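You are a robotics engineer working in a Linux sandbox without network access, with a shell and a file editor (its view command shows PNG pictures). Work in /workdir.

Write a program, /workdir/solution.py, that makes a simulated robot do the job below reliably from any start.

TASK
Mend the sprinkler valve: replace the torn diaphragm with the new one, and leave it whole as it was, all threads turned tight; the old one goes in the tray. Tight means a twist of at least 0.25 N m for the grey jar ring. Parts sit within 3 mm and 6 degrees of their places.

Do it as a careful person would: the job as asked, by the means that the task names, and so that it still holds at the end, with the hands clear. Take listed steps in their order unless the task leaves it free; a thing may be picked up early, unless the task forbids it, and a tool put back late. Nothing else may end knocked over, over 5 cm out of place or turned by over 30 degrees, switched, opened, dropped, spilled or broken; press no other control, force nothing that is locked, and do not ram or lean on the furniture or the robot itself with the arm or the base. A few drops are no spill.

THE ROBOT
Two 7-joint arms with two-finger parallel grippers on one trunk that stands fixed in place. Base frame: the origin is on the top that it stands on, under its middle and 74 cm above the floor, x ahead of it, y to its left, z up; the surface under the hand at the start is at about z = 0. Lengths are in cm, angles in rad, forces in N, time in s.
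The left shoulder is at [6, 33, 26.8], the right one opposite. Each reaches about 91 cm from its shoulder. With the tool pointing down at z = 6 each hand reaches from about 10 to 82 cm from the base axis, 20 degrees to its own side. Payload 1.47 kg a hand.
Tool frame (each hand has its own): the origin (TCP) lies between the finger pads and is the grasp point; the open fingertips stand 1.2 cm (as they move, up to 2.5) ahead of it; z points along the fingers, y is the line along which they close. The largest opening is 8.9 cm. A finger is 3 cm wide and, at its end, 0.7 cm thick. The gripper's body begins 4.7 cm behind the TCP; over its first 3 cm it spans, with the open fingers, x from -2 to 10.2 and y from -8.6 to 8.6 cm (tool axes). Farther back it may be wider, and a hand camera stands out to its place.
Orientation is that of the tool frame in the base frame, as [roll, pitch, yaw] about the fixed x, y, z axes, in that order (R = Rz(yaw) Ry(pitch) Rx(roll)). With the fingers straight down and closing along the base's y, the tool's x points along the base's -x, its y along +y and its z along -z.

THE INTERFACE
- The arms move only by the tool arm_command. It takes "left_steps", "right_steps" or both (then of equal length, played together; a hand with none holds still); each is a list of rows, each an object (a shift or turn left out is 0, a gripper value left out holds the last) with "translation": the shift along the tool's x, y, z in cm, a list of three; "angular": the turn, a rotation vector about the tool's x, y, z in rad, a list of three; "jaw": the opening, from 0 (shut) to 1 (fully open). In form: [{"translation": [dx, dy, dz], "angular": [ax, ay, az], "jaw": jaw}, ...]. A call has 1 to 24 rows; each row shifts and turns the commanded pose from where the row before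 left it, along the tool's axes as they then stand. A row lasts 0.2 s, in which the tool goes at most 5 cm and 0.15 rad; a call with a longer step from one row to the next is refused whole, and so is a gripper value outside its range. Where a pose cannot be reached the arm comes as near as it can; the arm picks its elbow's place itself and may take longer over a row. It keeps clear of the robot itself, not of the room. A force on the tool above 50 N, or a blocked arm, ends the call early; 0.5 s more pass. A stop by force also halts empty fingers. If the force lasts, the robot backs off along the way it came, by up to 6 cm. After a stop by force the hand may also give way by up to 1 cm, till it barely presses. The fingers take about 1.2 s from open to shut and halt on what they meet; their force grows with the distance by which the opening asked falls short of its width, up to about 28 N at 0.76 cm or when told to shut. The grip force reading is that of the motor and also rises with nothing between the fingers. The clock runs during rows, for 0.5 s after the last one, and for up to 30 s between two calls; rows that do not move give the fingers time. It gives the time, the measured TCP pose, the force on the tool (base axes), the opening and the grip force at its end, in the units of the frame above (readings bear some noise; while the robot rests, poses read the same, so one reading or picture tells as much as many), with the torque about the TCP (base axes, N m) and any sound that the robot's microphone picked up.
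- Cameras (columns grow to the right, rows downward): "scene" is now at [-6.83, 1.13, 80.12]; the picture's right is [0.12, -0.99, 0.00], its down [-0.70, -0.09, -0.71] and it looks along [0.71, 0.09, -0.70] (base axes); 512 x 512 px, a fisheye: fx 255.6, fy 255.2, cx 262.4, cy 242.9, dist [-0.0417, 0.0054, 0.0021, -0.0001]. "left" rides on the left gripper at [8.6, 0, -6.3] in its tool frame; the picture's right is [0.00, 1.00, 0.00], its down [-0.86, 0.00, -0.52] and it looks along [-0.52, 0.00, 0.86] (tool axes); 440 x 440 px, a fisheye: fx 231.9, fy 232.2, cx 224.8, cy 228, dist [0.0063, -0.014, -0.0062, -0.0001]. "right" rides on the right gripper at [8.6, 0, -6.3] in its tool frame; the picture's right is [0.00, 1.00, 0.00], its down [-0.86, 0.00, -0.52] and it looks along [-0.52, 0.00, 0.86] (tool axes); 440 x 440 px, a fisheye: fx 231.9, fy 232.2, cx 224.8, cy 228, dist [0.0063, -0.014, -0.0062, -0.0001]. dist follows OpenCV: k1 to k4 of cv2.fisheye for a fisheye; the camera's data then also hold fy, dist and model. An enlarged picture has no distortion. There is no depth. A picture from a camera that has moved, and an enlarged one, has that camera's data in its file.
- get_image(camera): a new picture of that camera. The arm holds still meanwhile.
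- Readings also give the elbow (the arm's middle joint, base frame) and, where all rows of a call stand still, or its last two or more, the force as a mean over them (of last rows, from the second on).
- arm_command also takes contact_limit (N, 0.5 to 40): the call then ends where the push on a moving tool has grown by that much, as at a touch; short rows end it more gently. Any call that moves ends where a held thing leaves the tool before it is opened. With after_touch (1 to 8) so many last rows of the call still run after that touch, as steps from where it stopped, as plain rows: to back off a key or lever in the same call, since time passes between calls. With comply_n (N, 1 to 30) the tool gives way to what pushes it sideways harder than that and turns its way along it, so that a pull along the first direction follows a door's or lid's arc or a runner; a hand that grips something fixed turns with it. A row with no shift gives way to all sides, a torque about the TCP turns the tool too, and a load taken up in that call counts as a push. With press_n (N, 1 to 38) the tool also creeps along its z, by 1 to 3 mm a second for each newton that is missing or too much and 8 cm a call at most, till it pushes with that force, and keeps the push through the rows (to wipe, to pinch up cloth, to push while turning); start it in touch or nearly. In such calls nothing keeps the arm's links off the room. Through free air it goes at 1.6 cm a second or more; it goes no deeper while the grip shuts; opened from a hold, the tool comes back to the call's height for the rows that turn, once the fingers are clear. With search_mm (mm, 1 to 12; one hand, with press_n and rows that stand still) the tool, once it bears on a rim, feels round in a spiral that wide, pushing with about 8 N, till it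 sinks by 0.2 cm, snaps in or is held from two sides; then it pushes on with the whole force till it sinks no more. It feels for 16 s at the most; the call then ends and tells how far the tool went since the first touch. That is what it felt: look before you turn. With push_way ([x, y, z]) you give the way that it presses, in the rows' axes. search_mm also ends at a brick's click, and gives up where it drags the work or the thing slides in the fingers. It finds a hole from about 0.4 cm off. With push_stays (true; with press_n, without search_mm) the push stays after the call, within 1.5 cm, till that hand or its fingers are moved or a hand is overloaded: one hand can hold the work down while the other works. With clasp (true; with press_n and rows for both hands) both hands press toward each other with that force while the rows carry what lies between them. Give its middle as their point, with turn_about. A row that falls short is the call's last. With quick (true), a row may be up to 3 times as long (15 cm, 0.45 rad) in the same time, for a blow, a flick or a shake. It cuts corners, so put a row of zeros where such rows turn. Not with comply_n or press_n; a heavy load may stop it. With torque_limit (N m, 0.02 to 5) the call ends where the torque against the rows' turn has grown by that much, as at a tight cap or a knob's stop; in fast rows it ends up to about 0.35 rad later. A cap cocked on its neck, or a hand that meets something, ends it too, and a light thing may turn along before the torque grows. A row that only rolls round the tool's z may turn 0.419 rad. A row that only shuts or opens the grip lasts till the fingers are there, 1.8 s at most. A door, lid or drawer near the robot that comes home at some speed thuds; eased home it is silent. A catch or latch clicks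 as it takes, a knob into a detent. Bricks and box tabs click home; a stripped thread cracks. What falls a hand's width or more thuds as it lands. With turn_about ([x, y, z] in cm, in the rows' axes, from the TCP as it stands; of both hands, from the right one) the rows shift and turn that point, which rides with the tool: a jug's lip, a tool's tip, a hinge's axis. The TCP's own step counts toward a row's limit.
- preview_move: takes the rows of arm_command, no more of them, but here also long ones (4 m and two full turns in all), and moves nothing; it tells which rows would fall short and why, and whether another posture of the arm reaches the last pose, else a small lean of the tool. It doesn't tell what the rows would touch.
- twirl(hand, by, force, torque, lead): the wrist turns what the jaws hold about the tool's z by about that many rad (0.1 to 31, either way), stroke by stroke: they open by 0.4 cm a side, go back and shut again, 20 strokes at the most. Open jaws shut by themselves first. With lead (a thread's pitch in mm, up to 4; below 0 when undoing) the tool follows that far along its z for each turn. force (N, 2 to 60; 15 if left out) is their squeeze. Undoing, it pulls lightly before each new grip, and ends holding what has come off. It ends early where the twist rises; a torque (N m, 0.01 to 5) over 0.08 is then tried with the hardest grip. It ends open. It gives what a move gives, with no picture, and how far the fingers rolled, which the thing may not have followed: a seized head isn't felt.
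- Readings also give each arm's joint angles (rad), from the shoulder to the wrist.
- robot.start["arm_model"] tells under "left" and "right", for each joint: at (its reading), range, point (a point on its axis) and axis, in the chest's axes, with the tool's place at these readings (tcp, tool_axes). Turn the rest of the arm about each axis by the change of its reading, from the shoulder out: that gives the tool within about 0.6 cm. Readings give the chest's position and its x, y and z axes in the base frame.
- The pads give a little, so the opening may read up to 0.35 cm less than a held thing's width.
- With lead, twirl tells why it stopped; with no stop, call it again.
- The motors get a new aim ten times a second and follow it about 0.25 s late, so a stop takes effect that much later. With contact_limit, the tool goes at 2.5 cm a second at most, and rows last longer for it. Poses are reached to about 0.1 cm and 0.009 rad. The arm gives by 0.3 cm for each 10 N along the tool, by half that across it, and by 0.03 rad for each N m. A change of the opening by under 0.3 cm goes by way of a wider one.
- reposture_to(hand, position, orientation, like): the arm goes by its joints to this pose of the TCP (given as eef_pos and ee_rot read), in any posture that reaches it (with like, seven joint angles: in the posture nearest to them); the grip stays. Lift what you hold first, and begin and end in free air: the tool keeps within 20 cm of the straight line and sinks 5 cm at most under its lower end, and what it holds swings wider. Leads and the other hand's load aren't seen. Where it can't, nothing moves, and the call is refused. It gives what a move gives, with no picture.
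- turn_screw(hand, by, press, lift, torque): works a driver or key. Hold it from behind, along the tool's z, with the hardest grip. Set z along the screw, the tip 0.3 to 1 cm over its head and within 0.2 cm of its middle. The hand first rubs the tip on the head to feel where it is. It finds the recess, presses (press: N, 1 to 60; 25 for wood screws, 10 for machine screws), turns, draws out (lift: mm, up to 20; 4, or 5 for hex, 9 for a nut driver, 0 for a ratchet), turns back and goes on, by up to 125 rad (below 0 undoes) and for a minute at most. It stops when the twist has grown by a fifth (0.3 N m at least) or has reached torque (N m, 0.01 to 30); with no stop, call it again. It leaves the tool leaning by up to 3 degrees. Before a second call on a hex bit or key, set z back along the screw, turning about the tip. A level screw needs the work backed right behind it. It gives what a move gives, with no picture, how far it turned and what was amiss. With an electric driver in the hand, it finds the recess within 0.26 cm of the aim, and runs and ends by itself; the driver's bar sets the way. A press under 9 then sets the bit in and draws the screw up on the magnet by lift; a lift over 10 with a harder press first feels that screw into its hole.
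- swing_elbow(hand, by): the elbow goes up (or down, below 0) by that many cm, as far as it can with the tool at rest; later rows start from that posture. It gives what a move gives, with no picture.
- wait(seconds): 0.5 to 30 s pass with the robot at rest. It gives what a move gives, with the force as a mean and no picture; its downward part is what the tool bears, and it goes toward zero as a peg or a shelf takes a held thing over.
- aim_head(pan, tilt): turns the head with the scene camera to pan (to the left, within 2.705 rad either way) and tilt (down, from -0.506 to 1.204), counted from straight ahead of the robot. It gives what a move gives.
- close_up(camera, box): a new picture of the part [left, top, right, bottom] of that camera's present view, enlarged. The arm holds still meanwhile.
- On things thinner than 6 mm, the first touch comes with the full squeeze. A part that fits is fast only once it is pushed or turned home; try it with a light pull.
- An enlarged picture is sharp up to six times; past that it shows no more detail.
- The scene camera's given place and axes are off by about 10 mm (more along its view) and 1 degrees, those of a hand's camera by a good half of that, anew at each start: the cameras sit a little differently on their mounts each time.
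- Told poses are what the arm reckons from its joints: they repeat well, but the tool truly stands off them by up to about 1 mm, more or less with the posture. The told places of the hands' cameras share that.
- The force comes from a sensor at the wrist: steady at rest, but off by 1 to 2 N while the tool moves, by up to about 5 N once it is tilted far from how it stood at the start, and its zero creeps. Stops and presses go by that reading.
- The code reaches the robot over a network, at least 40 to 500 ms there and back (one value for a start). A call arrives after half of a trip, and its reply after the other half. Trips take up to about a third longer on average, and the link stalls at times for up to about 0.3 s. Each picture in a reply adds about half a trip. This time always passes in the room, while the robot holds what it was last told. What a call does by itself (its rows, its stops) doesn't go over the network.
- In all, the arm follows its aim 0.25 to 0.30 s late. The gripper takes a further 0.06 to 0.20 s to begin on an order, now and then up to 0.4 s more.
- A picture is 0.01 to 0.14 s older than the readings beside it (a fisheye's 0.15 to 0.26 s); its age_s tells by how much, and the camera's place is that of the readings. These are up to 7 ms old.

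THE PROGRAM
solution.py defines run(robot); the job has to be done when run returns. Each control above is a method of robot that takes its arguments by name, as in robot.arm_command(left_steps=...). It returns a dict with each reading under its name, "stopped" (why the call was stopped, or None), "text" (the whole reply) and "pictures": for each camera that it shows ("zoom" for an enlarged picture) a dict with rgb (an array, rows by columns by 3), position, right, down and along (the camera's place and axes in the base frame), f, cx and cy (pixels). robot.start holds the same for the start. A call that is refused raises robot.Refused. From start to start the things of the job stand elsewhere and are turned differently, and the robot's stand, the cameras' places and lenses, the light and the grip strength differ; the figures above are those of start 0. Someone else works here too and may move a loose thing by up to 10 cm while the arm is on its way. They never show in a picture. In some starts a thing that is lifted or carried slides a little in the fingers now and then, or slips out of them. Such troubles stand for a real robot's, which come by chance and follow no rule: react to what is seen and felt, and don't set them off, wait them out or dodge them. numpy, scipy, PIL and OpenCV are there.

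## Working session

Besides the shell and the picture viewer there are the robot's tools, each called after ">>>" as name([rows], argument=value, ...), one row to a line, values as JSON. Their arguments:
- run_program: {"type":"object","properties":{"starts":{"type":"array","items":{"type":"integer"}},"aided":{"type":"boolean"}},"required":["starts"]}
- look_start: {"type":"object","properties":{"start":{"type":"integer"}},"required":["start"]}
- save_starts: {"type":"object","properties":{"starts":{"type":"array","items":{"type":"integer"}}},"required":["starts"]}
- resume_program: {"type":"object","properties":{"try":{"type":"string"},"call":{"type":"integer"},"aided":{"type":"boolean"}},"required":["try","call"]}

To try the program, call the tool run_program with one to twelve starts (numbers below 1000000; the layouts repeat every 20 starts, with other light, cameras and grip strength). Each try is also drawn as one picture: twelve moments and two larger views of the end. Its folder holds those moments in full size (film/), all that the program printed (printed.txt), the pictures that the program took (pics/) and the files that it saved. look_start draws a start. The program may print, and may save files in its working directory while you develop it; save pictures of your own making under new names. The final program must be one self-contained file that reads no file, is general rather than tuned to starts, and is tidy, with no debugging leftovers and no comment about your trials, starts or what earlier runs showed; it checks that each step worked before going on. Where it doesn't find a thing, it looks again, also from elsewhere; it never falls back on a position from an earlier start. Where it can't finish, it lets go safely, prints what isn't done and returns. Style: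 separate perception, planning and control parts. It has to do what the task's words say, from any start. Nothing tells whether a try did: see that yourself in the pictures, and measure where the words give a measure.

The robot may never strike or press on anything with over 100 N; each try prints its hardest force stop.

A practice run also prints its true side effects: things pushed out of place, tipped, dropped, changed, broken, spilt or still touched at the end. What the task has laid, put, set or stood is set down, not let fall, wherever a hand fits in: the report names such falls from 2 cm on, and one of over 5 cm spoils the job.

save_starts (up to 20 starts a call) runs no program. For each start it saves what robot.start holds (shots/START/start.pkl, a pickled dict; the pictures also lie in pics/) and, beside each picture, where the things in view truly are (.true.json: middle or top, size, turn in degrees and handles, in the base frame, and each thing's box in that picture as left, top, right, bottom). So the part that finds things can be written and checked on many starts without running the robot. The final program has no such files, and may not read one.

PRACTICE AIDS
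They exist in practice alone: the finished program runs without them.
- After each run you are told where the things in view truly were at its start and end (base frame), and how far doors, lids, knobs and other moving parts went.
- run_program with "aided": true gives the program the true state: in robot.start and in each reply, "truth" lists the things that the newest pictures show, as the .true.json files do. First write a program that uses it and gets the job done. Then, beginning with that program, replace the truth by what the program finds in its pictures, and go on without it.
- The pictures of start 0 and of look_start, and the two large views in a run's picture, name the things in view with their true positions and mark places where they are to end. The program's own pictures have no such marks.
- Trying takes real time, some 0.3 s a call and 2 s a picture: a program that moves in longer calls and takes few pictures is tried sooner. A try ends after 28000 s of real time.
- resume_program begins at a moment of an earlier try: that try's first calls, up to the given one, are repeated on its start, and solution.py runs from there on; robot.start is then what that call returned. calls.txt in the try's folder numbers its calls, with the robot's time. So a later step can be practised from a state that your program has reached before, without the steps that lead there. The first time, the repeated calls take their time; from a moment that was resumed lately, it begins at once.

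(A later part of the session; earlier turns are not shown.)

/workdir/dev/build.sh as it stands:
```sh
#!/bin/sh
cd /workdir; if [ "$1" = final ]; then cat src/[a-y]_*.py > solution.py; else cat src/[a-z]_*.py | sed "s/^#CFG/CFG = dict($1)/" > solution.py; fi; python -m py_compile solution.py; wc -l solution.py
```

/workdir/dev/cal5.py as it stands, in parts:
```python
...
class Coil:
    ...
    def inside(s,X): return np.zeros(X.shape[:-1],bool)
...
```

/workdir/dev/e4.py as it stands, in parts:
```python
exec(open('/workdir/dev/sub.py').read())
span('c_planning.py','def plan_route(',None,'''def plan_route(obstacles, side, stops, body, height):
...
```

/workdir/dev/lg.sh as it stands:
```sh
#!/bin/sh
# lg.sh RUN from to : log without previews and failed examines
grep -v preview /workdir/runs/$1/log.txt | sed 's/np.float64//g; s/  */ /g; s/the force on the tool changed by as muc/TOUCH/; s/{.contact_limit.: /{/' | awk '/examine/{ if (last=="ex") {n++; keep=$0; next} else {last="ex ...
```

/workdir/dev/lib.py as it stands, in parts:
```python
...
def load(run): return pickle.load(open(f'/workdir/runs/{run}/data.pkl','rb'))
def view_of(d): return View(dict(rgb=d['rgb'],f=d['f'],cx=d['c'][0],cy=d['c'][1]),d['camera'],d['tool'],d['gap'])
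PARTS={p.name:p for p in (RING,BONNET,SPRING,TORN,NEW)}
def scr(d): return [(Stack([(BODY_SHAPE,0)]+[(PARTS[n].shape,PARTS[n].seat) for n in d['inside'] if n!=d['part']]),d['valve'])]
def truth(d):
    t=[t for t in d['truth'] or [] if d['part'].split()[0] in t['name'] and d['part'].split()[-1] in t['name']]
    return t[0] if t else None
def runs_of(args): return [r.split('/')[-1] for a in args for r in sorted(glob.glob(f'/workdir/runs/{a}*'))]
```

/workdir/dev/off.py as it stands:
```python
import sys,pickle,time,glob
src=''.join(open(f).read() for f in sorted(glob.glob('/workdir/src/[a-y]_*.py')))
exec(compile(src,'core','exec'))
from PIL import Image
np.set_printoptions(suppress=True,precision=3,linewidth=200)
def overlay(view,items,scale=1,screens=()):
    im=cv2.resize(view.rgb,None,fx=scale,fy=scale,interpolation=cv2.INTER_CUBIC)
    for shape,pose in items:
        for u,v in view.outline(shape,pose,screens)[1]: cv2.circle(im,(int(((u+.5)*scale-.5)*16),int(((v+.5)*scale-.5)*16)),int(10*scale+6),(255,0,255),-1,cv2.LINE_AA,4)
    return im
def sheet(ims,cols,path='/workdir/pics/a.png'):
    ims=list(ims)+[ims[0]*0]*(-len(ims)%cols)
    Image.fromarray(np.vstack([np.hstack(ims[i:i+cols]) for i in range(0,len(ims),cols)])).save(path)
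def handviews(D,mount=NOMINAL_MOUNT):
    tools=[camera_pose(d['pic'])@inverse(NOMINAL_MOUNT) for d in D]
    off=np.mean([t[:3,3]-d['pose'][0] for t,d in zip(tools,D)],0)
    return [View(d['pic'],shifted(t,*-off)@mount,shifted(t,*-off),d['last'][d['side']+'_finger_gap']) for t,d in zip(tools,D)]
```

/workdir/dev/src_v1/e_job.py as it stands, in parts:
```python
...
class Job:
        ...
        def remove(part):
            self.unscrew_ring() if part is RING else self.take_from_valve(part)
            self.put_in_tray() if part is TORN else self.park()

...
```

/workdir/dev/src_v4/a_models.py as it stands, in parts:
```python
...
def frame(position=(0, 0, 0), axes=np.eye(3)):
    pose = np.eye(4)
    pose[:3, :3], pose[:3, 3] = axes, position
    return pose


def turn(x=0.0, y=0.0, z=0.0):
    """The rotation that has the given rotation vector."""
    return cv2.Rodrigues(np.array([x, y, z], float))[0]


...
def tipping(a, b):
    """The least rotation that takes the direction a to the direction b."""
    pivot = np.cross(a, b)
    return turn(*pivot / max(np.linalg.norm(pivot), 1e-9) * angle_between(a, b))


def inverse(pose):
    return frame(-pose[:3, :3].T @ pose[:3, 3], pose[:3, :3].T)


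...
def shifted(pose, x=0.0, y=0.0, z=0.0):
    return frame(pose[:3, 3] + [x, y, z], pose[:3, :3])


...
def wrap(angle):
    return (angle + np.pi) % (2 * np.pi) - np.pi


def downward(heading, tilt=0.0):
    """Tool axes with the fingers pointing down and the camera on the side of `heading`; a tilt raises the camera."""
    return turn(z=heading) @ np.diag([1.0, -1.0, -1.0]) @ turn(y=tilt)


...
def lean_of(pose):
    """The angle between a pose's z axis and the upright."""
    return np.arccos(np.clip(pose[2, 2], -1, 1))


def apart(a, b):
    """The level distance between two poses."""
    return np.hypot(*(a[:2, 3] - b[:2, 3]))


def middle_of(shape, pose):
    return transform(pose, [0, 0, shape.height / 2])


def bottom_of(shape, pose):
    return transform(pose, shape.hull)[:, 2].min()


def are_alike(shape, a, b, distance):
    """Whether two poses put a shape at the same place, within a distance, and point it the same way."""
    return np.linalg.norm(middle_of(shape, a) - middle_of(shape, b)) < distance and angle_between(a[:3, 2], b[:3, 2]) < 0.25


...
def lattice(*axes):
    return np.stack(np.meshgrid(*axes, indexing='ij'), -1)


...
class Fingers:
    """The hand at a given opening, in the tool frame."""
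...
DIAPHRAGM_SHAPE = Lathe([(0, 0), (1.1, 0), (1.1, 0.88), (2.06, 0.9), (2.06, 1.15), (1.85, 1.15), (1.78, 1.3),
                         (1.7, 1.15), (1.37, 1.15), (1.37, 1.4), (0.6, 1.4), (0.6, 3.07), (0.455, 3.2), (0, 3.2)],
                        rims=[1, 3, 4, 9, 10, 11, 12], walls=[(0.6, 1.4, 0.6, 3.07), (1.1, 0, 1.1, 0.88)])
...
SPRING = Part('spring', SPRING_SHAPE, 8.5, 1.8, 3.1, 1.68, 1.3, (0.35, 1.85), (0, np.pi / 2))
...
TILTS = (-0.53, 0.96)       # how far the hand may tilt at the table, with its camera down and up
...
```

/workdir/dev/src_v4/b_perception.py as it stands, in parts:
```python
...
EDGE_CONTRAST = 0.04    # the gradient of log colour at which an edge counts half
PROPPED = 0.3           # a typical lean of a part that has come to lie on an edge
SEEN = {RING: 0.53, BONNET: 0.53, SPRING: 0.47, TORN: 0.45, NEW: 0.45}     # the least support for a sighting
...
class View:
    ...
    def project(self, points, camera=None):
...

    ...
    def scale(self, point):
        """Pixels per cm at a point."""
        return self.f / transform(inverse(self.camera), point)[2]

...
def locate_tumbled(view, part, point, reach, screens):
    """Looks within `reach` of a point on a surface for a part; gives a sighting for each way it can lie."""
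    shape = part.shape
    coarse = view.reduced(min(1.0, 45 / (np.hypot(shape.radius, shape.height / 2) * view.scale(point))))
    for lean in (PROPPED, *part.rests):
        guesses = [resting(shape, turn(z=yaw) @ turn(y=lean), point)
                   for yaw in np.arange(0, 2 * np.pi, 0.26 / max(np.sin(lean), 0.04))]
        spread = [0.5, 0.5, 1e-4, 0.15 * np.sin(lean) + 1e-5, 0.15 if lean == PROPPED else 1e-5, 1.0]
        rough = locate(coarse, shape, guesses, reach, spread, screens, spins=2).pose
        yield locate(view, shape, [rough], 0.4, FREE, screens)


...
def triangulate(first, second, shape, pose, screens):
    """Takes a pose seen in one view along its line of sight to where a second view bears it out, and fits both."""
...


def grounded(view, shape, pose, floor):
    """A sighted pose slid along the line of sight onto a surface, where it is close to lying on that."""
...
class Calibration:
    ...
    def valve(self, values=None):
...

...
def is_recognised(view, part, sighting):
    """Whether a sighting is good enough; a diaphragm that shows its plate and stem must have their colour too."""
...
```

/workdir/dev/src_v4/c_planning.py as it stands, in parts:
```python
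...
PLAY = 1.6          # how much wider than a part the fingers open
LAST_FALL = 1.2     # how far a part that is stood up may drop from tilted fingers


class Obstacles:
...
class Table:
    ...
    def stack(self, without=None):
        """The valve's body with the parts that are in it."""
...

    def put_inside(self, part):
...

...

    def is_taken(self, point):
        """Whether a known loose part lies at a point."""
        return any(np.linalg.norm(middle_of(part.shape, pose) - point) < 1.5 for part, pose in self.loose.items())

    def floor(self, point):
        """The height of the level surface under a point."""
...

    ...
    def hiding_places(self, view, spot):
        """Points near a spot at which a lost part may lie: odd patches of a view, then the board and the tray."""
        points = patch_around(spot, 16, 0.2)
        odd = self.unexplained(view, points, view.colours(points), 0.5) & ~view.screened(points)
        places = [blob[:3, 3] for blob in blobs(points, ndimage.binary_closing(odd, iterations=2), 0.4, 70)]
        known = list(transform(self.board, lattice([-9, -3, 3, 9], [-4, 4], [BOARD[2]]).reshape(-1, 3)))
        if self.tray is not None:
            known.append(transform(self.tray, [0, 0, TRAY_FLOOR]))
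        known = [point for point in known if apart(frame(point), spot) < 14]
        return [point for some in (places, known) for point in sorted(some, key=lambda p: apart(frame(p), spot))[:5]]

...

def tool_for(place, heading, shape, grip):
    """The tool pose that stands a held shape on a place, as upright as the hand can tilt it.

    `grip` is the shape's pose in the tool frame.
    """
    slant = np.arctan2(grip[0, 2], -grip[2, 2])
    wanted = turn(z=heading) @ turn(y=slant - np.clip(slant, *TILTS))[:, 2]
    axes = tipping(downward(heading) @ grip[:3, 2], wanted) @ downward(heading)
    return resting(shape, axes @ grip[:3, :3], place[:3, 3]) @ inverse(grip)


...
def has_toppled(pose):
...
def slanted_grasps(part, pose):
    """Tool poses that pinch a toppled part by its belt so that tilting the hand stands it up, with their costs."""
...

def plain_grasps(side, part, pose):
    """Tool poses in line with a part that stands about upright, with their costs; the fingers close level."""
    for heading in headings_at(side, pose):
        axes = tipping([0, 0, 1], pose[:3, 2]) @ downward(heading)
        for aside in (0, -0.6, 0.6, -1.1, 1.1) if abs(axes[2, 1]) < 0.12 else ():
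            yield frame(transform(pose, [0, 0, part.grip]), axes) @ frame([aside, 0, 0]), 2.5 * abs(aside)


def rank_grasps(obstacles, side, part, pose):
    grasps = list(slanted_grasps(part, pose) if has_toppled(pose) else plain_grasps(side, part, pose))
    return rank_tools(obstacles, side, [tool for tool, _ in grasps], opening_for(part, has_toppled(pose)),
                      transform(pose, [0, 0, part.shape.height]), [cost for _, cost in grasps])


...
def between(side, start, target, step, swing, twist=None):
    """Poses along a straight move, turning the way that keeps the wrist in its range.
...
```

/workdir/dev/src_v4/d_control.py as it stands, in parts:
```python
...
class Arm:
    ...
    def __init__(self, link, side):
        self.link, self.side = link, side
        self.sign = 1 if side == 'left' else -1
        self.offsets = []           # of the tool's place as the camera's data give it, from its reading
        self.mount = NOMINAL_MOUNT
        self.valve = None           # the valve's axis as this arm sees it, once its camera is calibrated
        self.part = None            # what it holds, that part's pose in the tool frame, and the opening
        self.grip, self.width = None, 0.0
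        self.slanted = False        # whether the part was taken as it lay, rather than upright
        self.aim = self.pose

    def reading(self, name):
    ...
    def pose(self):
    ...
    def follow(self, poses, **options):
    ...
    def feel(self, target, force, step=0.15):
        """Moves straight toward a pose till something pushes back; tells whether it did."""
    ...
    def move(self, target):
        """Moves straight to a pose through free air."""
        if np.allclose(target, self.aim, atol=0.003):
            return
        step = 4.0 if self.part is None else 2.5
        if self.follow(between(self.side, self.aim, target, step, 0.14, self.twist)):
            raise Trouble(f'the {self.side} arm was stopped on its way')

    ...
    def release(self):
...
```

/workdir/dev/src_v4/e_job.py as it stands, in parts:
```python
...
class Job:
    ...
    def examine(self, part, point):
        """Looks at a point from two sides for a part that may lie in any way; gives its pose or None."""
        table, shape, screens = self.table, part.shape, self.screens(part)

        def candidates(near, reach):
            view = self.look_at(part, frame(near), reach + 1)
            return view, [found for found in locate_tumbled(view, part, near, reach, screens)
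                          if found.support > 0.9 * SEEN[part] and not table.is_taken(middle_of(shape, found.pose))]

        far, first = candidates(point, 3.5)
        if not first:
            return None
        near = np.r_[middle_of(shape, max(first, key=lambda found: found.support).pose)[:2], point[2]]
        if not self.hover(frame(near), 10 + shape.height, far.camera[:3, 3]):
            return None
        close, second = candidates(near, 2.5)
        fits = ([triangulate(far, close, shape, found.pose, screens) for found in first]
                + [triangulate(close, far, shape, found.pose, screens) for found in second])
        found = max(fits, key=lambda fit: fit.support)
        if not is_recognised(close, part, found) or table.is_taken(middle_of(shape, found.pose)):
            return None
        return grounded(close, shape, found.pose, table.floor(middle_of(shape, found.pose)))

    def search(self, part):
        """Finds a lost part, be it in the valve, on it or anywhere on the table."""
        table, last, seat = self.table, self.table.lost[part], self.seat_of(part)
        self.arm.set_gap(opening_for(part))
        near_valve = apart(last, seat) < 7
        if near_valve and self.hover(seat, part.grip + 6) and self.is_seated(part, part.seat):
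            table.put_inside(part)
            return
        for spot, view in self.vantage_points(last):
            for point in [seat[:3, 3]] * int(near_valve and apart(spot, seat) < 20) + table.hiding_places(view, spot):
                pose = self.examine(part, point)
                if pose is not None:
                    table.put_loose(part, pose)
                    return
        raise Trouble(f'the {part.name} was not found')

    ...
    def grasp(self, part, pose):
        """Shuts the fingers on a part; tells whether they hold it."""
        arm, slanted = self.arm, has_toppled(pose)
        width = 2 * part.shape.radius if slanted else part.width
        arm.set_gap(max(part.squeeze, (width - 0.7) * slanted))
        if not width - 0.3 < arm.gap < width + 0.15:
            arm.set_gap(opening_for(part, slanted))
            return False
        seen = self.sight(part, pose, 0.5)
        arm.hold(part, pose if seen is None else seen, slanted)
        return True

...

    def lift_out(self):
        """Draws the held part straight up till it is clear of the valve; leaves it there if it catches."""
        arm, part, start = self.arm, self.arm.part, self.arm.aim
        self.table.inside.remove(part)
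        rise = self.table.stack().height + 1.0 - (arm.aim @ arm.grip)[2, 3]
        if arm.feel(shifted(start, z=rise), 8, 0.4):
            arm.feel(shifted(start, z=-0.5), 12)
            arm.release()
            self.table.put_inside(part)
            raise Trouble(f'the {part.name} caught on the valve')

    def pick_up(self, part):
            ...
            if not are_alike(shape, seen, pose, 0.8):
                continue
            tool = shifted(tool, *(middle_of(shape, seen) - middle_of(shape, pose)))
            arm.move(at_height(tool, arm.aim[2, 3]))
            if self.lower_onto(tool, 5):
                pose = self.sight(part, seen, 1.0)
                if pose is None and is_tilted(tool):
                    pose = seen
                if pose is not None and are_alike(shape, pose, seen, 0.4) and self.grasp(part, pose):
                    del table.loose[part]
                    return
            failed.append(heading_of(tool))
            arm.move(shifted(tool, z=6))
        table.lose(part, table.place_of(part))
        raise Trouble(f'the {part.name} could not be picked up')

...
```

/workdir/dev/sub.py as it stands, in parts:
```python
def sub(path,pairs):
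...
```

```bash
cd /workdir && sh dev/lg.sh 030_start17 1 400 200 | grep -n "inject" ; sh dev/lg.sh 030_start17 1 400 200 | head -75 | tail -48
```

```text
24:NOTE inject drop of bonnet at [32.86 15.24 20.2 ] tilt 0
25: #117 t178.8 left {} [32.87, 15.22, 20.21] F [0.1, -0.1, 0.1] gap 0.0 injected
 #123 wide [32.82 15.05] 6
 #124 examine [40.82 13.49 0. ] [0.5 0.45 0.56 0.52] [38.75 12.9 1.25] lean 109 yaw 13 TRUE [38.9, 13.0, 2.6] foot -1.8 tilt 128
   ... 0 more
 #129 examine [38.75 12.9 0. ] [0.42 0.41 0.35 0.38] [37.23 11.33 3.65] lean 15 yaw -119 TRUE [38.9, 13.0, 2.6] foot -1.8 tilt 128
 fused 0.45 [37.42 11.93 5.1 ] lean 13 yaw -102
 fused 0.4 [38.8 12.57 3.58] lean 109 yaw 14
 fused 0.41 [37.51 12.45 1.18] lean 178 yaw 83
 #130 examine [36.35 14.84 1.6 ] [0.39 0.36 0.48 0.35] [35.61 15.25 3.64] lean 109 yaw 0 TRUE [38.9, 13.0, 2.6] foot -1.8 tilt 128
   ... 4 more
 #143 examine [27.78 5.48 1.6 ] [0.27 0.31 0.23 0.31] [29.17 9.58 4.6 ] lean 177 yaw -84 TRUE [38.9, 13.0, 2.6] foot -1.8 tilt 128
 fused 0.43 [29.22 5.86 5.46] lean 110 yaw 174
 #144 examine [36.45 2.84 1.6 ] [0.42 0.49 0.4 0.86] [32.72 6.47 5.42] lean 162 yaw 70 TRUE [38.9, 13.0, 2.6] foot -1.8 tilt 128
   ... 0 more
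 #149 examine [32.72 6.47 1.6 ] [0. 0. 0.34 0. ] [34.42 8.41 3.32] lean 105 yaw 7 TRUE [38.9, 13.0, 2.6] foot -1.8 tilt 128
 fused 0.42 [32.48 2.87 3.03] lean 2
 fused 0.55 [32.48 6.47 6.15] lean 155 yaw 83
#149 t212.3 pick_up bonnet
 #156 sight bonnet NO 0.47 [32.38 5.6 9.04] d [0.05 0.32 0.31] lean 156 yaw 80 TRUE [38.9, 13.0, 2.6] foot -1.8 tilt 128
#156 t221.3 search bonnet
 #163 sight bonnet NO 0.4 [32.72 6.02 8.31] d [ 0.29 0.22 -0.04] lean 0 TRUE [38.9, 13.0, 2.6] foot -1.8 tilt 128
 #168 wide [32.33 5.27] 7
 #169 examine [32.43 5.81 8.35] [0.57 0.44 0.41 0.49] [33.07 4.94 10.92] lean 18 yaw -57 TRUE [38.9, 13.0, 2.6] foot -1.8 tilt 128
   ... 0 more
 #173 examine [33.07 4.94 8.35] [0.51 0.49 0.43 0.49] [31.93 4.74 11.36] lean 18 yaw -114 TRUE [38.9, 13.0, 2.6] foot -1.8 tilt 128
 fused 0.56 [32.63 5.44 8.97] lean 15 yaw -68
 fused 0.62 [32.41 5.33 9.21] lean 14 yaw -94
 fused 0.46 [32.65 6.07 8.44] lean 2
 #179 sight bonnet NO 0.46 [32.24 5.83 6.08] d [-0.21 -0.19 -0.37] lean 12 yaw -93 TRUE [38.9, 13.0, 2.6] foot -1.8 tilt 128
#179 t246.5 search bonnet
 #185 sight bonnet NO 0.39 [32.93 5.5 8.27] d [ 0.5 -0.3 -0.08] lean 1 TRUE [38.9, 13.0, 2.6] foot -1.8 tilt 128
 #190 wide [32.46 6.02] 7
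 #191 examine [32.43 5.81 8.35] [0.6 0.52 0.38 0.42] [33.05 4.99 10.88] lean 18 yaw -58 TRUE [38.9, 13.0, 2.6] foot -1.8 tilt 128
   ... 0 more
 #196 examine [33.05 4.99 8.35] [0.58 0.49 0.41 0.45] [31.54 4.94 11.61] lean 19 yaw -135 TRUE [38.9, 13.0, 2.6] foot -1.8 tilt 128
 fused 0.6 [32.56 5.39 9.04] lean 15 yaw -75
 fused 0.46 [32.64 5.56 8.93] lean 2
 fused 0.43 [31.77 5.41 10.1 ] lean 17 yaw -135
 fused 0.47 [32.24 5.6 8.87] lean 4
 #202 sight bonnet NO 0.44 [32.36 5.9 5.89] d [-0.02 -0.19 -0.4 ] lean 14 yaw -72 TRUE [38.9, 13.0, 2.6] foot -1.8 tilt 128
#202 t268.4 search bonnet
 #208 sight bonnet NO 0.37 [32.86 5.51 8.15] d [ 0.43 -0.29 -0.2 ] lean 1 TRUE [38.9, 13.0, 2.6] foot -1.8 tilt 128
 #213 wide [32.37 6.09] 9
 #214 examine [32.43 5.81 8.35] [0.63 0.49 0.44 0.43] [33.05 5.07 10.86] lean 17 yaw -53 TRUE [38.9, 13.0, 2.6] foot -1.8 tilt 128
   ... 0 more
 #219 examine [33.05 5.07 8.35] [0.55 0.47 0.45 0.51] [31.52 5.03 11.55] lean 18 yaw -140 TRUE [38.9, 13.0, 2.6] foot -1.8 tilt 128
 fused 0.52 [32.59 5.49 9.03] lean 13 yaw -67
 fused 0.45 [32.65 5.67 8.87] lean 4
 fused 0.44 [31.85 5.42 10.09] lean 17 yaw -142
```

```bash
cd /workdir && cat dev/t3.py dev/lib.py; ls runs/030_start17 | head -20
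```

```text
exec(open('/workdir/dev/off.py').read())
def load(run): return pickle.load(open(f'/workdir/runs/{run}/data.pkl','rb'))
def view_of(d): return View(dict(rgb=d['rgb'],f=d['f'],cx=d['c'][0],cy=d['c'][1]),d['camera'],d['tool'],d['gap'])
PARTS={p.name:p for p in (RING,BONNET,SPRING,TORN,NEW)}
if __name__=='__main__':
    run=sys.argv[1]; ns=[int(a) for a in sys.argv[2:]]
    ims=[]
    for d in load(run):
        if d['n'] in ns:
            v=view_of(d); ims.append(cv2.resize(overlay(v,[(PARTS[d['part']].shape,d['pose'])]),(448,448)))
            print(d['n'],d['part'],d['tool'][:3,3],np.degrees(heading_of(d['tool'])),v.rgb.shape)
    sheet(ims,min(3,len(ims)))
exec(open('/workdir/dev/off.py').read())
from multiprocessing import Pool
def load(run): return pickle.load(open(f'/workdir/runs/{run}/data.pkl','rb'))
def view_of(d): return View(dict(rgb=d['rgb'],f=d['f'],cx=d['c'][0],cy=d['c'][1]),d['camera'],d['tool'],d['gap'])
PARTS={p.name:p for p in (RING,BONNET,SPRING,TORN,NEW)}
def scr(d): return [(Stack([(BODY_SHAPE,0)]+[(PARTS[n].shape,PARTS[n].seat) for n in d['inside'] if n!=d['part']]),d['valve'])]
def truth(d):
    t=[t for t in d['truth'] or [] if d['part'].split()[0] in t['name'] and d['part'].split()[-1] in t['name']]
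    return t[0] if t else None
def runs_of(args): return [r.split('/')[-1] for a in args for r in sorted(glob.glob(f'/workdir/runs/{a}*'))]
calls.txt
data.pkl
film
film.png
log.txt
map.png
pics
printed.txt
solution.py
```

```bash
cd /workdir && python dev/t3.py 030_start17 124 129 130 144 169 236 && cp pics/a.png pics/b.png
```

```text
124 bonnet [32.91  14.997 24.02 ] -33.771108178461255 (440, 440, 3)
129 bonnet [38.714 12.978 15.723] 83.03275434239838 (440, 440, 3)
130 bonnet [38.714 12.979 15.723] 83.03275434239838 (440, 440, 3)
144 bonnet [27.754  5.491 17.26 ] -66.29581850433087 (440, 440, 3)
169 bonnet [32.385  5.219 24.055] -46.06563777118809 (440, 440, 3)
236 bonnet [32.678  6.271 16.279] -111.59286866565556 (440, 440, 3)
```

View /workdir/pics/a.png

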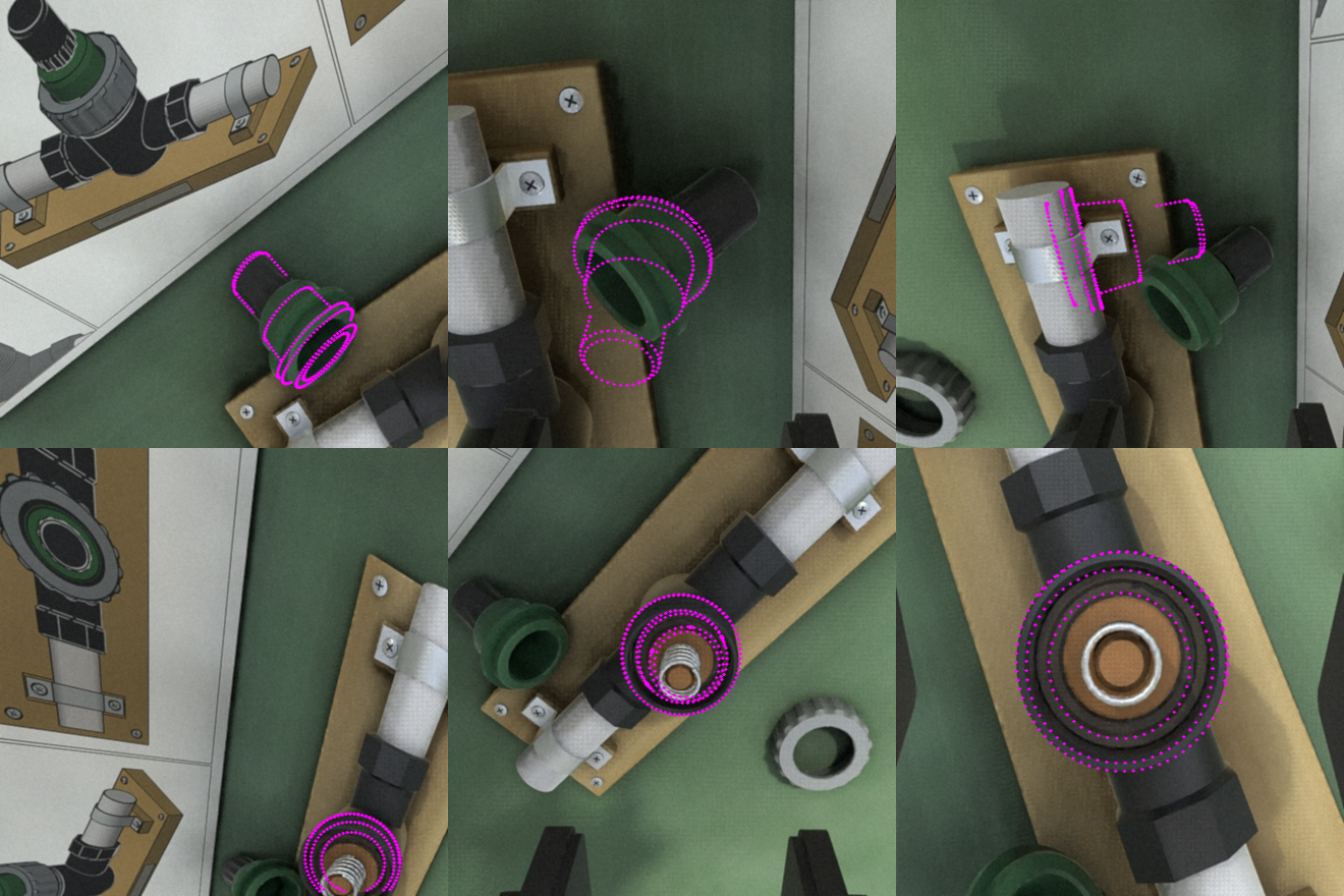

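```bash
cd /workdir && sh dev/lg.sh 030_start2 1 400 190 | grep -n "inject" | head; sh dev/lg.sh 030_start2 1 400 190 | awk '/inject drop of torn/{f=1} f' | head -50
```

```text
45:NOTE inject drop of torn diaphragm at [26.52 13.73 23.92] tilt 0
46: #155 t273.7 left {} [26.51, 13.77, 23.9] F [-0.3, 0.3, 0.3] gap 0.0 injected
NOTE inject drop of torn diaphragm at [26.52 13.73 23.92] tilt 0
 #155 t273.7 left {} [26.51, 13.77, 23.9] F [-0.3, 0.3, 0.3] gap 0.0 injected
 !! find_tray Dropped the torn diaphragm slipped out of the fingers
 !! discard Dropped the torn diaphragm slipped out of the fingers
#155 t273.7 search torn diaphragm
 #161 sight torn diaphragm NO 0.34 [27.89 15.4 7.12] d [ 0.24 -0.55 0.02] lean 2 
 #166 wide [26.67 13.76] 10
 #167 examine [27.64 15.95 7.1 ] [0.47 0.42 0.66 0.67] [27.84 15.89 8.28] lean 138 yaw 107 TRUE [13.2, 16.5, 1.4] foot -1.3 tilt 128
   ... 0 more
 #172 examine [27.84 15.89 7.1 ] [0.5 0.46 0.48 0.56] [28.03 16. 8.5 ] lean 136 yaw -148 TRUE [13.2, 16.5, 1.4] foot -1.3 tilt 128
 fused 0.44 [27.99 15.54 7.69] lean 25 yaw -49
 fused 0.41 [27.52 16.12 6.61] lean 1
 fused 0.45 [27.76 15.94 8.37] lean 43 yaw -56
 fused 0.53 [27.27 16.63 5.65] lean 150 yaw 111
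 fused 0.48 [27.52 16.27 8.29] lean 5
 fused 0.41 [27. 16.11 7.04] lean 55 yaw -18
 fused 0.45 [27.33 15.95 7.28] lean 136 yaw -155
#172 t292.1 pick_up torn diaphragm
#176 t301.1 calibrate
 right [27.37 15.95 -0. ] [-0.29 -0.37 -0.44] offset [-0.06 -0.01 -0.08]
 !! pick_up Trouble the torn diaphragm could not be picked up
#214 t358.8 search torn diaphragm
 #220 sight torn diaphragm NO 0.51 [27.29 16.32 7.11] d [-0.08 0.37 0.01] lean 2 
 #225 wide [27.55 15.89] 7
 #226 examine [27.37 15.95 7.1 ] [0.5 0.41 0.43 0.58] [27.53 16.06 8.43] lean 126 yaw -89 
   ... 0 more
 #231 examine [27.53 16.06 7.1 ] [0.41 0.44 0.54 0.62] [27.65 15.85 8.36] lean 136 yaw -169 TRUE [13.2, 16.5, 1.4] foot -1.3 tilt 128
 fused 0.41 [27.16 15.78 6.69] lean 24 yaw 19
 fused 0.45 [27.37 16.1 6.74] lean 6 yaw -120
 fused 0.48 [27.44 15.21 5.83] lean 131 yaw -77
 fused 0.4 [27.09 15.78 6.52] lean 13 yaw 59
 fused 0.55 [26.43 16.03 6.43] lean 136 yaw -178
#231 t378.9 pick_up torn diaphragm
NOTE belief moved [1.48 0.17]
 !! pick_up Trouble the torn diaphragm could not be picked up
#236 t391.4 search torn diaphragm
 #242 sight torn diaphragm NO 0.48 [27.31 16.41 7.18] d [-0.06 0.46 0.08] lean 1 
 #247 wide [29.03 16.24] 6
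 #248 examine [27.37 15.95 7.1 ] [0.47 0.46 0.54 0.6 ] [27.25 16.27 8.47] lean 130 yaw -145 TRUE [13.2, 16.5, 1.4] foot -1.3 tilt 128
   ... 0 more
 #253 examine [27.25 16.27 7.1 ] [0.48 0.48 0.5 0.59] [27.15 16.45 8.37] lean 136 yaw -75 
 fused 0.43 [27.58 16.28 7.9 ] lean 24 yaw -5
 fused 0.5 [27.41 15.98 8.69] lean 3
 fused 0.45 [27.44 16.19 7.66] lean 43 yaw 21
 fused 0.52 [26.36 15.45 6.33] lean 126 yaw -138
 fused 0.52 [27.34 15.95 8.68] lean 1
 fused 0.43 [27.28 15.43 6.58] lean 39 yaw 81
 fused 0.5 [27.64 15.33 6.09] lean 134 yaw -73
#253 t416.1 pick_up torn diaphragm
 !! pick_up Trouble the torn diaphragm could not be picked up
```

```bash
cd /workdir && cat dev/slides.py; python dev/slides.py 02 2>&1 | tail -30; cat dev/off.py
```

```text
import sys,re,glob
for f in sorted(glob.glob(f'/workdir/runs/{sys.argv[1]}*/log.txt')):
    for l in open(f):
        m=re.search(r'held .* d \[([^\]]*)\]',l)
        if (m and max(abs(float(x)) for x in m.group(1).split())>0.3) or 'left the tool' in l:
            print(f.split('/')[-2],re.sub(' +',' ',l.rstrip())[:150])
021_start4  #136 t206.5 left {'contact_limit': 5} [36.91, 18.56, 5.48] F [-0.2, -0.1, -0.1] gap 1.24 the held thing left the tool; the commanded pose is now the 
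023_start12  #248 t368.7 left {} [43.05, 11.37, 17.97] F [0.6, 0.9, -0.3] gap 0.0 the held thing left the tool; the commanded pose is now the measured one
023_start13  #314 held jar ring slid 0.77 [32.51 6.14 9.38] d [-0. 0. 0.38] lean [0.03 0.16] TRUE [32.4, 6.1] foot 9.4 tilt 0
023_start3  #185 held new diaphragm askew 0.77 [27.33 15.67 10.15] d [0.09 0.02 0.6 ] lean [-0.26 0.47] TRUE [27.4, 15.9] foot 10.1 tilt 0
023_start3  #247 held bonnet slid 0.87 [27.34 15.84 12.08] d [0. 0.03 0.34] lean [-0.17 0.13] TRUE [27.4, 16.0] foot 12.0 tilt 0
025_start1  #125 held jar ring askew 0.74 [20.5 9.02 6.47] d [-0.1 0. -0.37] lean 1 TRUE [20.5, 8.9, 7.4] foot 6.4 tilt 1
025_start7  #162 t228.3 left {} [32.39, 20.98, 18.04] F [0.2, -0.4, 0.2] gap 0.0 the held thing left the tool; the commanded pose is now the measured one
026_start5  #210 t278.8 left {} [40.91, 16.99, 15.34] F [-0.9, 0.4, 0.2] gap 1.26 the held thing left the tool; the commanded pose is now the measured one heard:
026_start5  #509 held bonnet slid 0.79 [32.47 21.08 12.09] d [-0. 0.03 0.36] lean 1 TRUE [32.5, 21.0, 14.9] foot 12.1 tilt 0
027_start0  #580 t768.7 left {} [16.54, 8.18, 40.39] F [0.2, -0.5, 0.3] gap 1.24 the held thing left the tool; the commanded pose is now the measured one heard: 
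027_start13  #113 held bonnet askew 0.86 [43.63 0.99 4.52] d [-1.17 0.14 2.06] lean 12 yaw -123 TRUE [43.2, 0.5, 7.2] foot 3.7 tilt 12
027_start13  #449 held spring askew 0.64 [24.6 12.17 6.23] d [-0.09 0.05 0.56] lean 3 TRUE [24.4, 12.1, 7.1] foot 6.0 tilt 4
027_start13  #611 t734.7 right {} [32.4, 6.01, 11.37] F [0.1, 0.0, 1.5] gap 2.81 the held thing left the tool; the commanded pose is now the measured one
027_start9  #120 held bonnet slid 0.9 [21.9 -3.45 5.4 ] d [0. 0. 1.1] lean 0 TRUE [21.9, -3.4, 8.1] foot 5.2 tilt 1
027_start9  #249 t363.8 left {} [43.73, 19.55, 9.18] F [-0.2, -2.2, -1.1] gap 3.56 the held thing left the tool; the commanded pose is now the measured one
028_start14  #115 t172.6 left {} [27.46, 10.89, 18.63] F [0.0, 0.1, 0.0] gap 0.0 the held thing left the tool; the commanded pose is now the measured one
028_start3  #166 held spring slid 0.72 [35.54 33. 5.71] d [-0. 0.01 0.82] lean 1 TRUE [35.5, 33.2, 6.8] foot 5.6 tilt 1
028_start3  #509 held jar ring askew 0.57 [33.84 36.35 7.81] d [-0.1 0. 0.39] lean 37 yaw -73 TRUE [33.9, 36.5, 8.9] foot 5.5 tilt 40
028_start6  #401 held bonnet slid 0.71 [32.35 15.93 13.47] d [ 0. -0. 0.38] lean 0 TRUE [32.5, 16.0, 16.3] foot 13.4 tilt 0
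028_start8  #241 held spring askew 0.65 [22.46 15.9 13.82] d [ 0.09 -0.01 -0.32] lean 1 TRUE [22.6, 16.0, 14.9] foot 13.8 tilt 0
029_start5  #321 t413.5 right {} [33.15, 0.52, 20.62] F [0.2, 0.5, -0.2] gap 0.0 the held thing left the tool; the commanded pose is now the measured one
import sys,pickle,time,glob
src=''.join(open(f).read() for f in sorted(glob.glob('/workdir/src/[a-y]_*.py')))
exec(compile(src,'core','exec'))
from PIL import Image
np.set_printoptions(suppress=True,precision=3,linewidth=200)
def overlay(view,items,scale=1,screens=()):
    im=cv2.resize(view.rgb,None,fx=scale,fy=scale,interpolation=cv2.INTER_CUBIC)
    for shape,pose in items:
        for u,v in view.outline(shape,pose,screens)[1]: cv2.circle(im,(int(((u+.5)*scale-.5)*16),int(((v+.5)*scale-.5)*16)),int(10*scale+6),(255,0,255),-1,cv2.LINE_AA,4)
    return im
def sheet(ims,cols,path='/workdir/pics/a.png'):
    ims=list(ims)+[ims[0]*0]*(-len(ims)%cols)
    Image.fromarray(np.vstack([np.hstack(ims[i:i+cols]) for i in range(0,len(ims),cols)])).save(path)
def handviews(D,mount=NOMINAL_MOUNT):
    tools=[camera_pose(d['pic'])@inverse(NOMINAL_MOUNT) for d in D]
    off=np.mean([t[:3,3]-d['pose'][0] for t,d in zip(tools,D)],0)
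    return [View(d['pic'],shifted(t,*-off)@mount,shifted(t,*-off),d['last'][d['side']+'_finger_gap']) for t,d in zip(tools,D)]
```

```bash
cd /workdir && cat > dev/t16.py <<'E'
exec(open('/workdir/dev/lib.py').read())
ims=[]
for run in runs_of(['02','030']):
    try: D=load(run)
    except Exception: continue
    k=0
    for d in D:
        if 'diaph' in d['part'] and d.get('examined') and k<2:
            t=truth(d)
            if t and t['tilt']>100 and np.linalg.norm(middle_of(DIAPHRAGM_SHAPE,d['pose'])[:2]-t['centre'][:2])<1:
                v=view_of(d); u=v.project(middle_of(DIAPHRAGM_SHAPE,d['pose'])); s=v.scale(d['pose'][:3,3])*3
                M=np.array([[100/s,0,100-u[0]*100/s],[0,100/s,100-u[1]*100/s]])
                ims.append(cv2.warpAffine(v.rgb,M,(200,200))); k+=1
print(len(ims)); sheet(ims[:18],6)
E
python dev/t16.py
```

```text
4
```

View /workdir/pics/a.png

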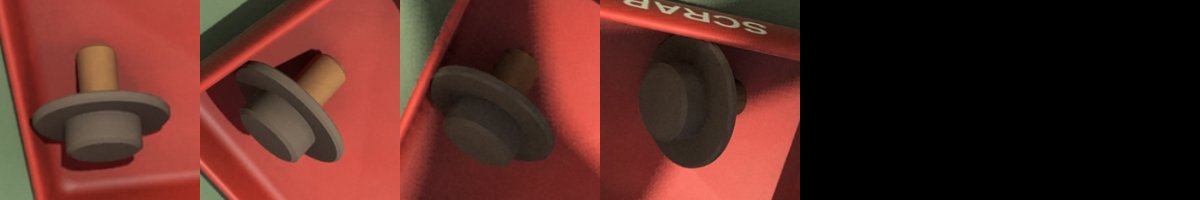

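```bash
cd /workdir && cat dev/sub.py && cat > /tmp/p1.py <<'E'
exec(open('/workdir/dev/sub.py').read())
sub('src/b_perception.py',[
("""    for lean in (PROPPED, *part.rests):
""","""    for lean in {abs(wrap(rest + extra)).round(2) for rest in part.rests for extra in (0, -PROPPED, PROPPED)}:
"""),
("""        spread = [0.5, 0.5, 1e-4, 0.15 * np.sin(lean) + 1e-5, 0.15 if lean == PROPPED else 1e-5, 1.0]
""","""        propped = not np.isclose(lean, part.rests, atol=0.01).any()
        spread = [0.5, 0.5, 1e-4, 0.15 * abs(np.sin(lean)) + 1e-5, 0.15 * propped + 1e-5, 1.0]
"""),
("PROPPED = 0.3           # a typical lean of a part that has come to lie on an edge","PROPPED = 0.3           # how much an edge under a part typically tips it"),
])
sub('src/c_planning.py',[
('''    def is_taken(self, point):
        """Whether a known loose part lies at a point."""
        return any(np.linalg.norm(middle_of(part.shape, pose) - point) < 1.5 for part, pose in self.loose.items())
''','''    def has_room_for(self, part, pose):
        """Whether a part can be at a pose: neither where another one lies nor sunk into the valve."""
        middle = middle_of(part.shape, pose)
        if apart(frame(middle), self.board) < 3 and bottom_of(part.shape, pose) < part.seat - 0.9:
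            return False
        return all(np.linalg.norm(middle_of(other.shape, at) - middle) > 1.5 for other, at in self.loose.items())
'''),
('''    slant = np.arctan2(grip[0, 2], -grip[2, 2])
    wanted = turn(z=heading) @ turn(y=slant - np.clip(slant, *TILTS))[:, 2]
    axes = tipping(downward(heading) @ grip[:3, 2], wanted) @ downward(heading)
''','''    axes = downward(heading)
    if not is_endwise(grip):
        slant = np.arctan2(grip[0, 2], -grip[2, 2])
        axes = tipping(axes @ grip[:3, 2], turn(z=heading) @ turn(y=slant - np.clip(slant, *TILTS))[:, 2]) @ axes
'''),
('''def tool_for(place, heading, shape, grip):
''','''def is_endwise(grip):
    """Whether the fingers close on the ends of a part that has this pose in the tool frame."""
    return abs(grip[1, 2]) > 0.7


def tool_for(place, heading, shape, grip):
'''),
('''def plain_grasps(''','''def endwise_grasps(part, pose):
    """Tool poses that pinch a part on its side by its ends, to take it out of a corner, with their costs."""
    if part is not SPRING or abs(pose[2, 2]) > 0.25:
        return
    tip = Fingers(part.shape.height).tip
    for way, aside in lattice([1, -1], [0, -0.6, 0.6, -1.1, 1.1]).reshape(-1, 2):
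        axes = downward(np.arctan2(pose[1, 2], pose[0, 2]) + way * np.pi / 2)
        yield frame(middle_of(part.shape, pose) - axes @ [aside, 0, tip - 0.5], axes), LAST_RESORT + abs(aside)


def plain_grasps('''),
('''    grasps = list(slanted_grasps(part, pose) if has_toppled(pose) else plain_grasps(side, part, pose))
''','''    if has_toppled(pose):
        grasps = [*slanted_grasps(part, pose), *endwise_grasps(part, pose)]
    else:
        grasps = list(plain_grasps(side, part, pose))
'''),
('''LAST_FALL = 1.2     # how far a part that is stood up may drop from tilted fingers
''','''LAST_FALL = 1.2     # how far a part that is stood up may drop from tilted fingers
LAST_RESORT = 10.0  # the cost of a grasp after which the part has to be taken anew
'''),
('''        """Points near a spot at which a lost part may lie: odd patches of a view, then the board and the tray."""''',
 '''        """Points near a spot at which a lost part may lie: odd patches of a view, then the board and the tray."""'''),
])
sub('src/d_control.py',[
('''        self.slanted = False        # whether the part was taken as it lay, rather than upright
''','''        self.slanted = False        # whether the part was taken as it lay, rather than upright
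        self.caution = {}           # options for all further moves, once something unseen has been met
'''),
('''        if self.follow(between(self.side, self.aim, target, step, 0.14, self.twist)):
''','''        if self.follow(between(self.side, self.aim, target, step, 0.14, self.twist), **self.caution):
            self.caution = {'contact_limit': 15}
'''),
])
sub('src/e_job.py',[
('''                          if found.support > 0.9 * SEEN[part] and not table.is_taken(middle_of(shape, found.pose))]
''','''                          if found.support > 0.9 * SEEN[part] and table.has_room_for(part, found.pose)]
'''),
('''        found = max(fits, key=lambda fit: fit.support)
        if not is_recognised(close, part, found) or table.is_taken(middle_of(shape, found.pose)):
            return None
''','''        found = max(fits, key=lambda fit: fit.support)
        if not (is_recognised(close, part, found) and table.has_room_for(part, found.pose)):
            return None
'''),
('''            for point in [seat[:3, 3]] * int(near_valve and apart(spot, seat) < 20) + table.hiding_places(view, spot):
''','''            for point in table.hiding_places(view, spot) + [seat[:3, 3]] * int(near_valve and apart(spot, seat) < 20):
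'''),
('''        width = 2 * part.shape.radius if slanted else part.width
''','''        width = part.width
        if slanted:
            width = part.shape.height if is_endwise(inverse(arm.pose) @ pose) else 2 * part.shape.radius
'''),
('''    def lift_out(self):
        """Draws the held part straight up till it is clear of the valve; leaves it there if it catches."""
        arm, part, start = self.arm, self.arm.part, self.arm.aim
        self.table.inside.remove(part)
        rise = self.table.stack().height + 1.0 - (arm.aim @ arm.grip)[2, 3]
        if arm.feel(shifted(start, z=rise), 8, 0.4):
            arm.feel(shifted(start, z=-0.5), 12)
            arm.release()
            self.table.put_inside(part)
''','''    def lift(self, rise):
        """Draws the held part straight up, or puts it back if it catches; tells whether it came free."""
        arm, start = self.arm, self.arm.aim
        if not arm.feel(shifted(start, z=rise), 8, 0.4):
            return True
        arm.feel(shifted(start, z=-0.5), 12)
        arm.release()
        return False

    def lift_out(self):
        """Lifts the held part till it is clear of the valve."""
        arm, part = self.arm, self.arm.part
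        self.table.inside.remove(part)
        if not self.lift(self.table.stack().height + 1.0 - (arm.aim @ arm.grip)[2, 3]):
            self.table.put_inside(part)
'''),
('''                if pose is not None and are_alike(shape, pose, seen, 0.4) and self.grasp(part, pose):
''','''                if pose is not None and are_alike(shape, pose, seen, 0.4) and self.grasp(part, pose) and self.lift(1.5):
'''),
])
E
python /tmp/p1.py
cat > dev/t17.py <<'E'
exec(open('/workdir/dev/lib.py').read())
run=sys.argv[1]; ns=[int(a) for a in sys.argv[2:]]
D={d['n']:d for d in load(run) if d.get('examined')}
S={}
for n in ns:
    d=D[n]; v=view_of(d); t0=time.time(); part=PARTS[d['part']]
    S[n]=v,list(locate_tumbled(v,part,d['guess'][:3,3],3.5 if n==ns[0] else 2.5,scr(d)))
    print(n,round(time.time()-t0,1),[(round(s.support,2),int(np.degrees(lean_of(s.pose)))) for s in S[n][1]])
for a,b in (ns,ns[::-1]):
    for s in S[a][1]:
        if s.support>0.45:
            f=triangulate(S[a][0],S[b][0],part.shape,s.pose,scr(d)); print(round(f.support,2),middle_of(part.shape,f.pose),np.degrees(lean_of(f.pose)))
E
python dev/t17.py 030_start17 124 129
```

```text
def sub(path,pairs):
    path='/workdir/src/'+path; s=open(path).read()
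    for a,b in pairs:
        assert s.count(a)==1,(path,a,s.count(a))
        s=s.replace(a,b)
    open(path,'w').write(s)
def span(path,start,end,new):
    path='/workdir/src/'+path; s=open(path).read()
    assert s.count(start)==1,(start,s.count(start)); i=s.index(start); j=len(s) if end is None else s.index(end,i+1)
    open(path,'w').write(s[:i]+new+s[j:])
124 0.7 [(np.float64(0.5), 14), (np.float64(0.45), 2), (np.float64(0.56), 108), (np.float64(0.52), 176)]
129 0.7 [(np.float64(0.42), 15), (np.float64(0.41), 2), (np.float64(0.35), 106), (np.float64(0.38), 178)]
0.45 [37.419 11.93   5.1  ] 13.045267831944772
0.4 [38.805 12.572  3.576] 108.53901531647553
0.41 [37.505 12.446  1.177] 177.9241092962359Traceback (most recent call last):
  File "/tmp/p1.py", line 2, in <module>
    sub('src/b_perception.py',[
    ~~~^^^^^^^^^^^^^^^^^^^^^^^^
    ("""    for lean in (PROPPED, *part.rests):
    ^^^^^^^^^^^^^^^^^^^^^^^^^^^^^^^^^^^^^^^^^^^
    ...<6 lines>...
    ("PROPPED = 0.3           # a typical lean of a part that has come to lie on an edge","PROPPED = 0.3           # how much an edge under a part typically tips it"),
    ^^^^^^^^^^^^^^^^^^^^^^^^^^^^^^^^^^^^^^^^^^^^^^^^^^^^^^^^^^^^^^^^^^^^^^^^^^^^^^^^^^^^^^^^^^^^^^^^^^^^^^^^^^^^^^^^^^^^^^^^^^^^^^^^^^^^^^^^^^^^^^^^^^^^^^^^^^^^^^^^^^^
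    ])
    ^^
  File "<string>", line 2, in sub
FileNotFoundError: [Errno 2] No such file or directory: '/workdir/src/src/b_perception.py'
```

```bash
cd /workdir && sed -i "s#sub('src/#sub('#" /tmp/p1.py && python /tmp/p1.py && python dev/t17.py 030_start17 124 129
```

```text
Traceback (most recent call last):
  File "/workdir/dev/t17.py", line 7, in <module>
    S[n]=v,list(locate_tumbled(v,part,d['guess'][:3,3],3.5 if n==ns[0] else 2.5,scr(d)))
           ~~~~^^^^^^^^^^^^^^^^^^^^^^^^^^^^^^^^^^^^^^^^^^^^^^^^^^^^^^^^^^^^^^^^^^^^^^^^^
  File "core", line 504, in locate_tumbled
AttributeError: 'float' object has no attribute 'round'
```

```bash
cd /workdir && cat > /tmp/p2.py <<'E'
exec(open('/workdir/dev/sub.py').read())
sub('b_perception.py',[
("""    for lean in {abs(wrap(rest + extra)).round(2) for rest in part.rests for extra in (0, -PROPPED, PROPPED)}:
""","""    propped = [rest + extra for rest in part.rests for extra in (-PROPPED, PROPPED) if 0 < rest + extra < np.pi]
    for lean in (*part.rests, *propped):
"""),
("""        propped = not np.isclose(lean, part.rests, atol=0.01).any()
        spread = [0.5, 0.5, 1e-4, 0.15 * abs(np.sin(lean)) + 1e-5, 0.15 * propped + 1e-5, 1.0]
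""","""        spread = [0.5, 0.5, 1e-4, 0.15 * np.sin(lean) + 1e-5, 0.15 if lean in propped else 1e-5, 1.0]
"""),
])
sub('e_job.py',[
('''        found = max(fits, key=lambda fit: fit.support)
        if not (is_recognised(close, part, found) and table.has_room_for(part, found.pose)):
            return None
        return grounded(close, shape, found.pose, table.floor(middle_of(shape, found.pose)))
''','''        for found in sorted(fits, key=lambda fit: -fit.support):
            if is_recognised(close, part, found) and table.has_room_for(part, found.pose):
                return grounded(close, shape, found.pose, table.floor(middle_of(shape, found.pose)))
        return None
''')])
E
python /tmp/p2.py && python dev/t17.py 030_start17 124 129
```

```text
124 1.3 [(np.float64(0.45), 2), (np.float64(0.56), 108), (np.float64(0.52), 176), (np.float64(0.5), 14), (np.float64(0.4), 98), (np.float64(0.7), 126), (np.float64(0.48), 163)]
129 1.3 [(np.float64(0.41), 2), (np.float64(0.35), 106), (np.float64(0.38), 178), (np.float64(0.42), 15), (np.float64(0.47), 93), (np.float64(0.66), 126), (np.float64(0.42), 166)]
0.4 [38.805 12.572  3.576] 108.53901531647553
0.41 [37.505 12.446  1.177] 177.9241092962359
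0.45 [37.419 11.93   5.1  ] 13.045267831944772
0.67 [38.869 12.808  2.635] 126.5570744466127
0.41 [38.049 12.242  1.321] 164.07640049700152
0.32 [36.9   13.313  3.031] 96.39220256056306
0.67 [38.868 12.806  2.64 ] 126.60801096646648
```

```bash
cd /workdir && grep -n "^CFG" solution.py && sh dev/build.sh "$(grep '^CFG' solution.py | sed 's/CFG = dict(\(.*\))/\1/')" && grep -n "^CFG" solution.py
```

```text
1735:CFG = dict(p=0.06,drops=3,tilt=0.0,valve=0.5,seed=7,mover=0.2)
1895 solution.py
1769:CFG = dict(p=0.06,drops=3,tilt=0.0,valve=0.5,seed=7,mover=0.2)
```

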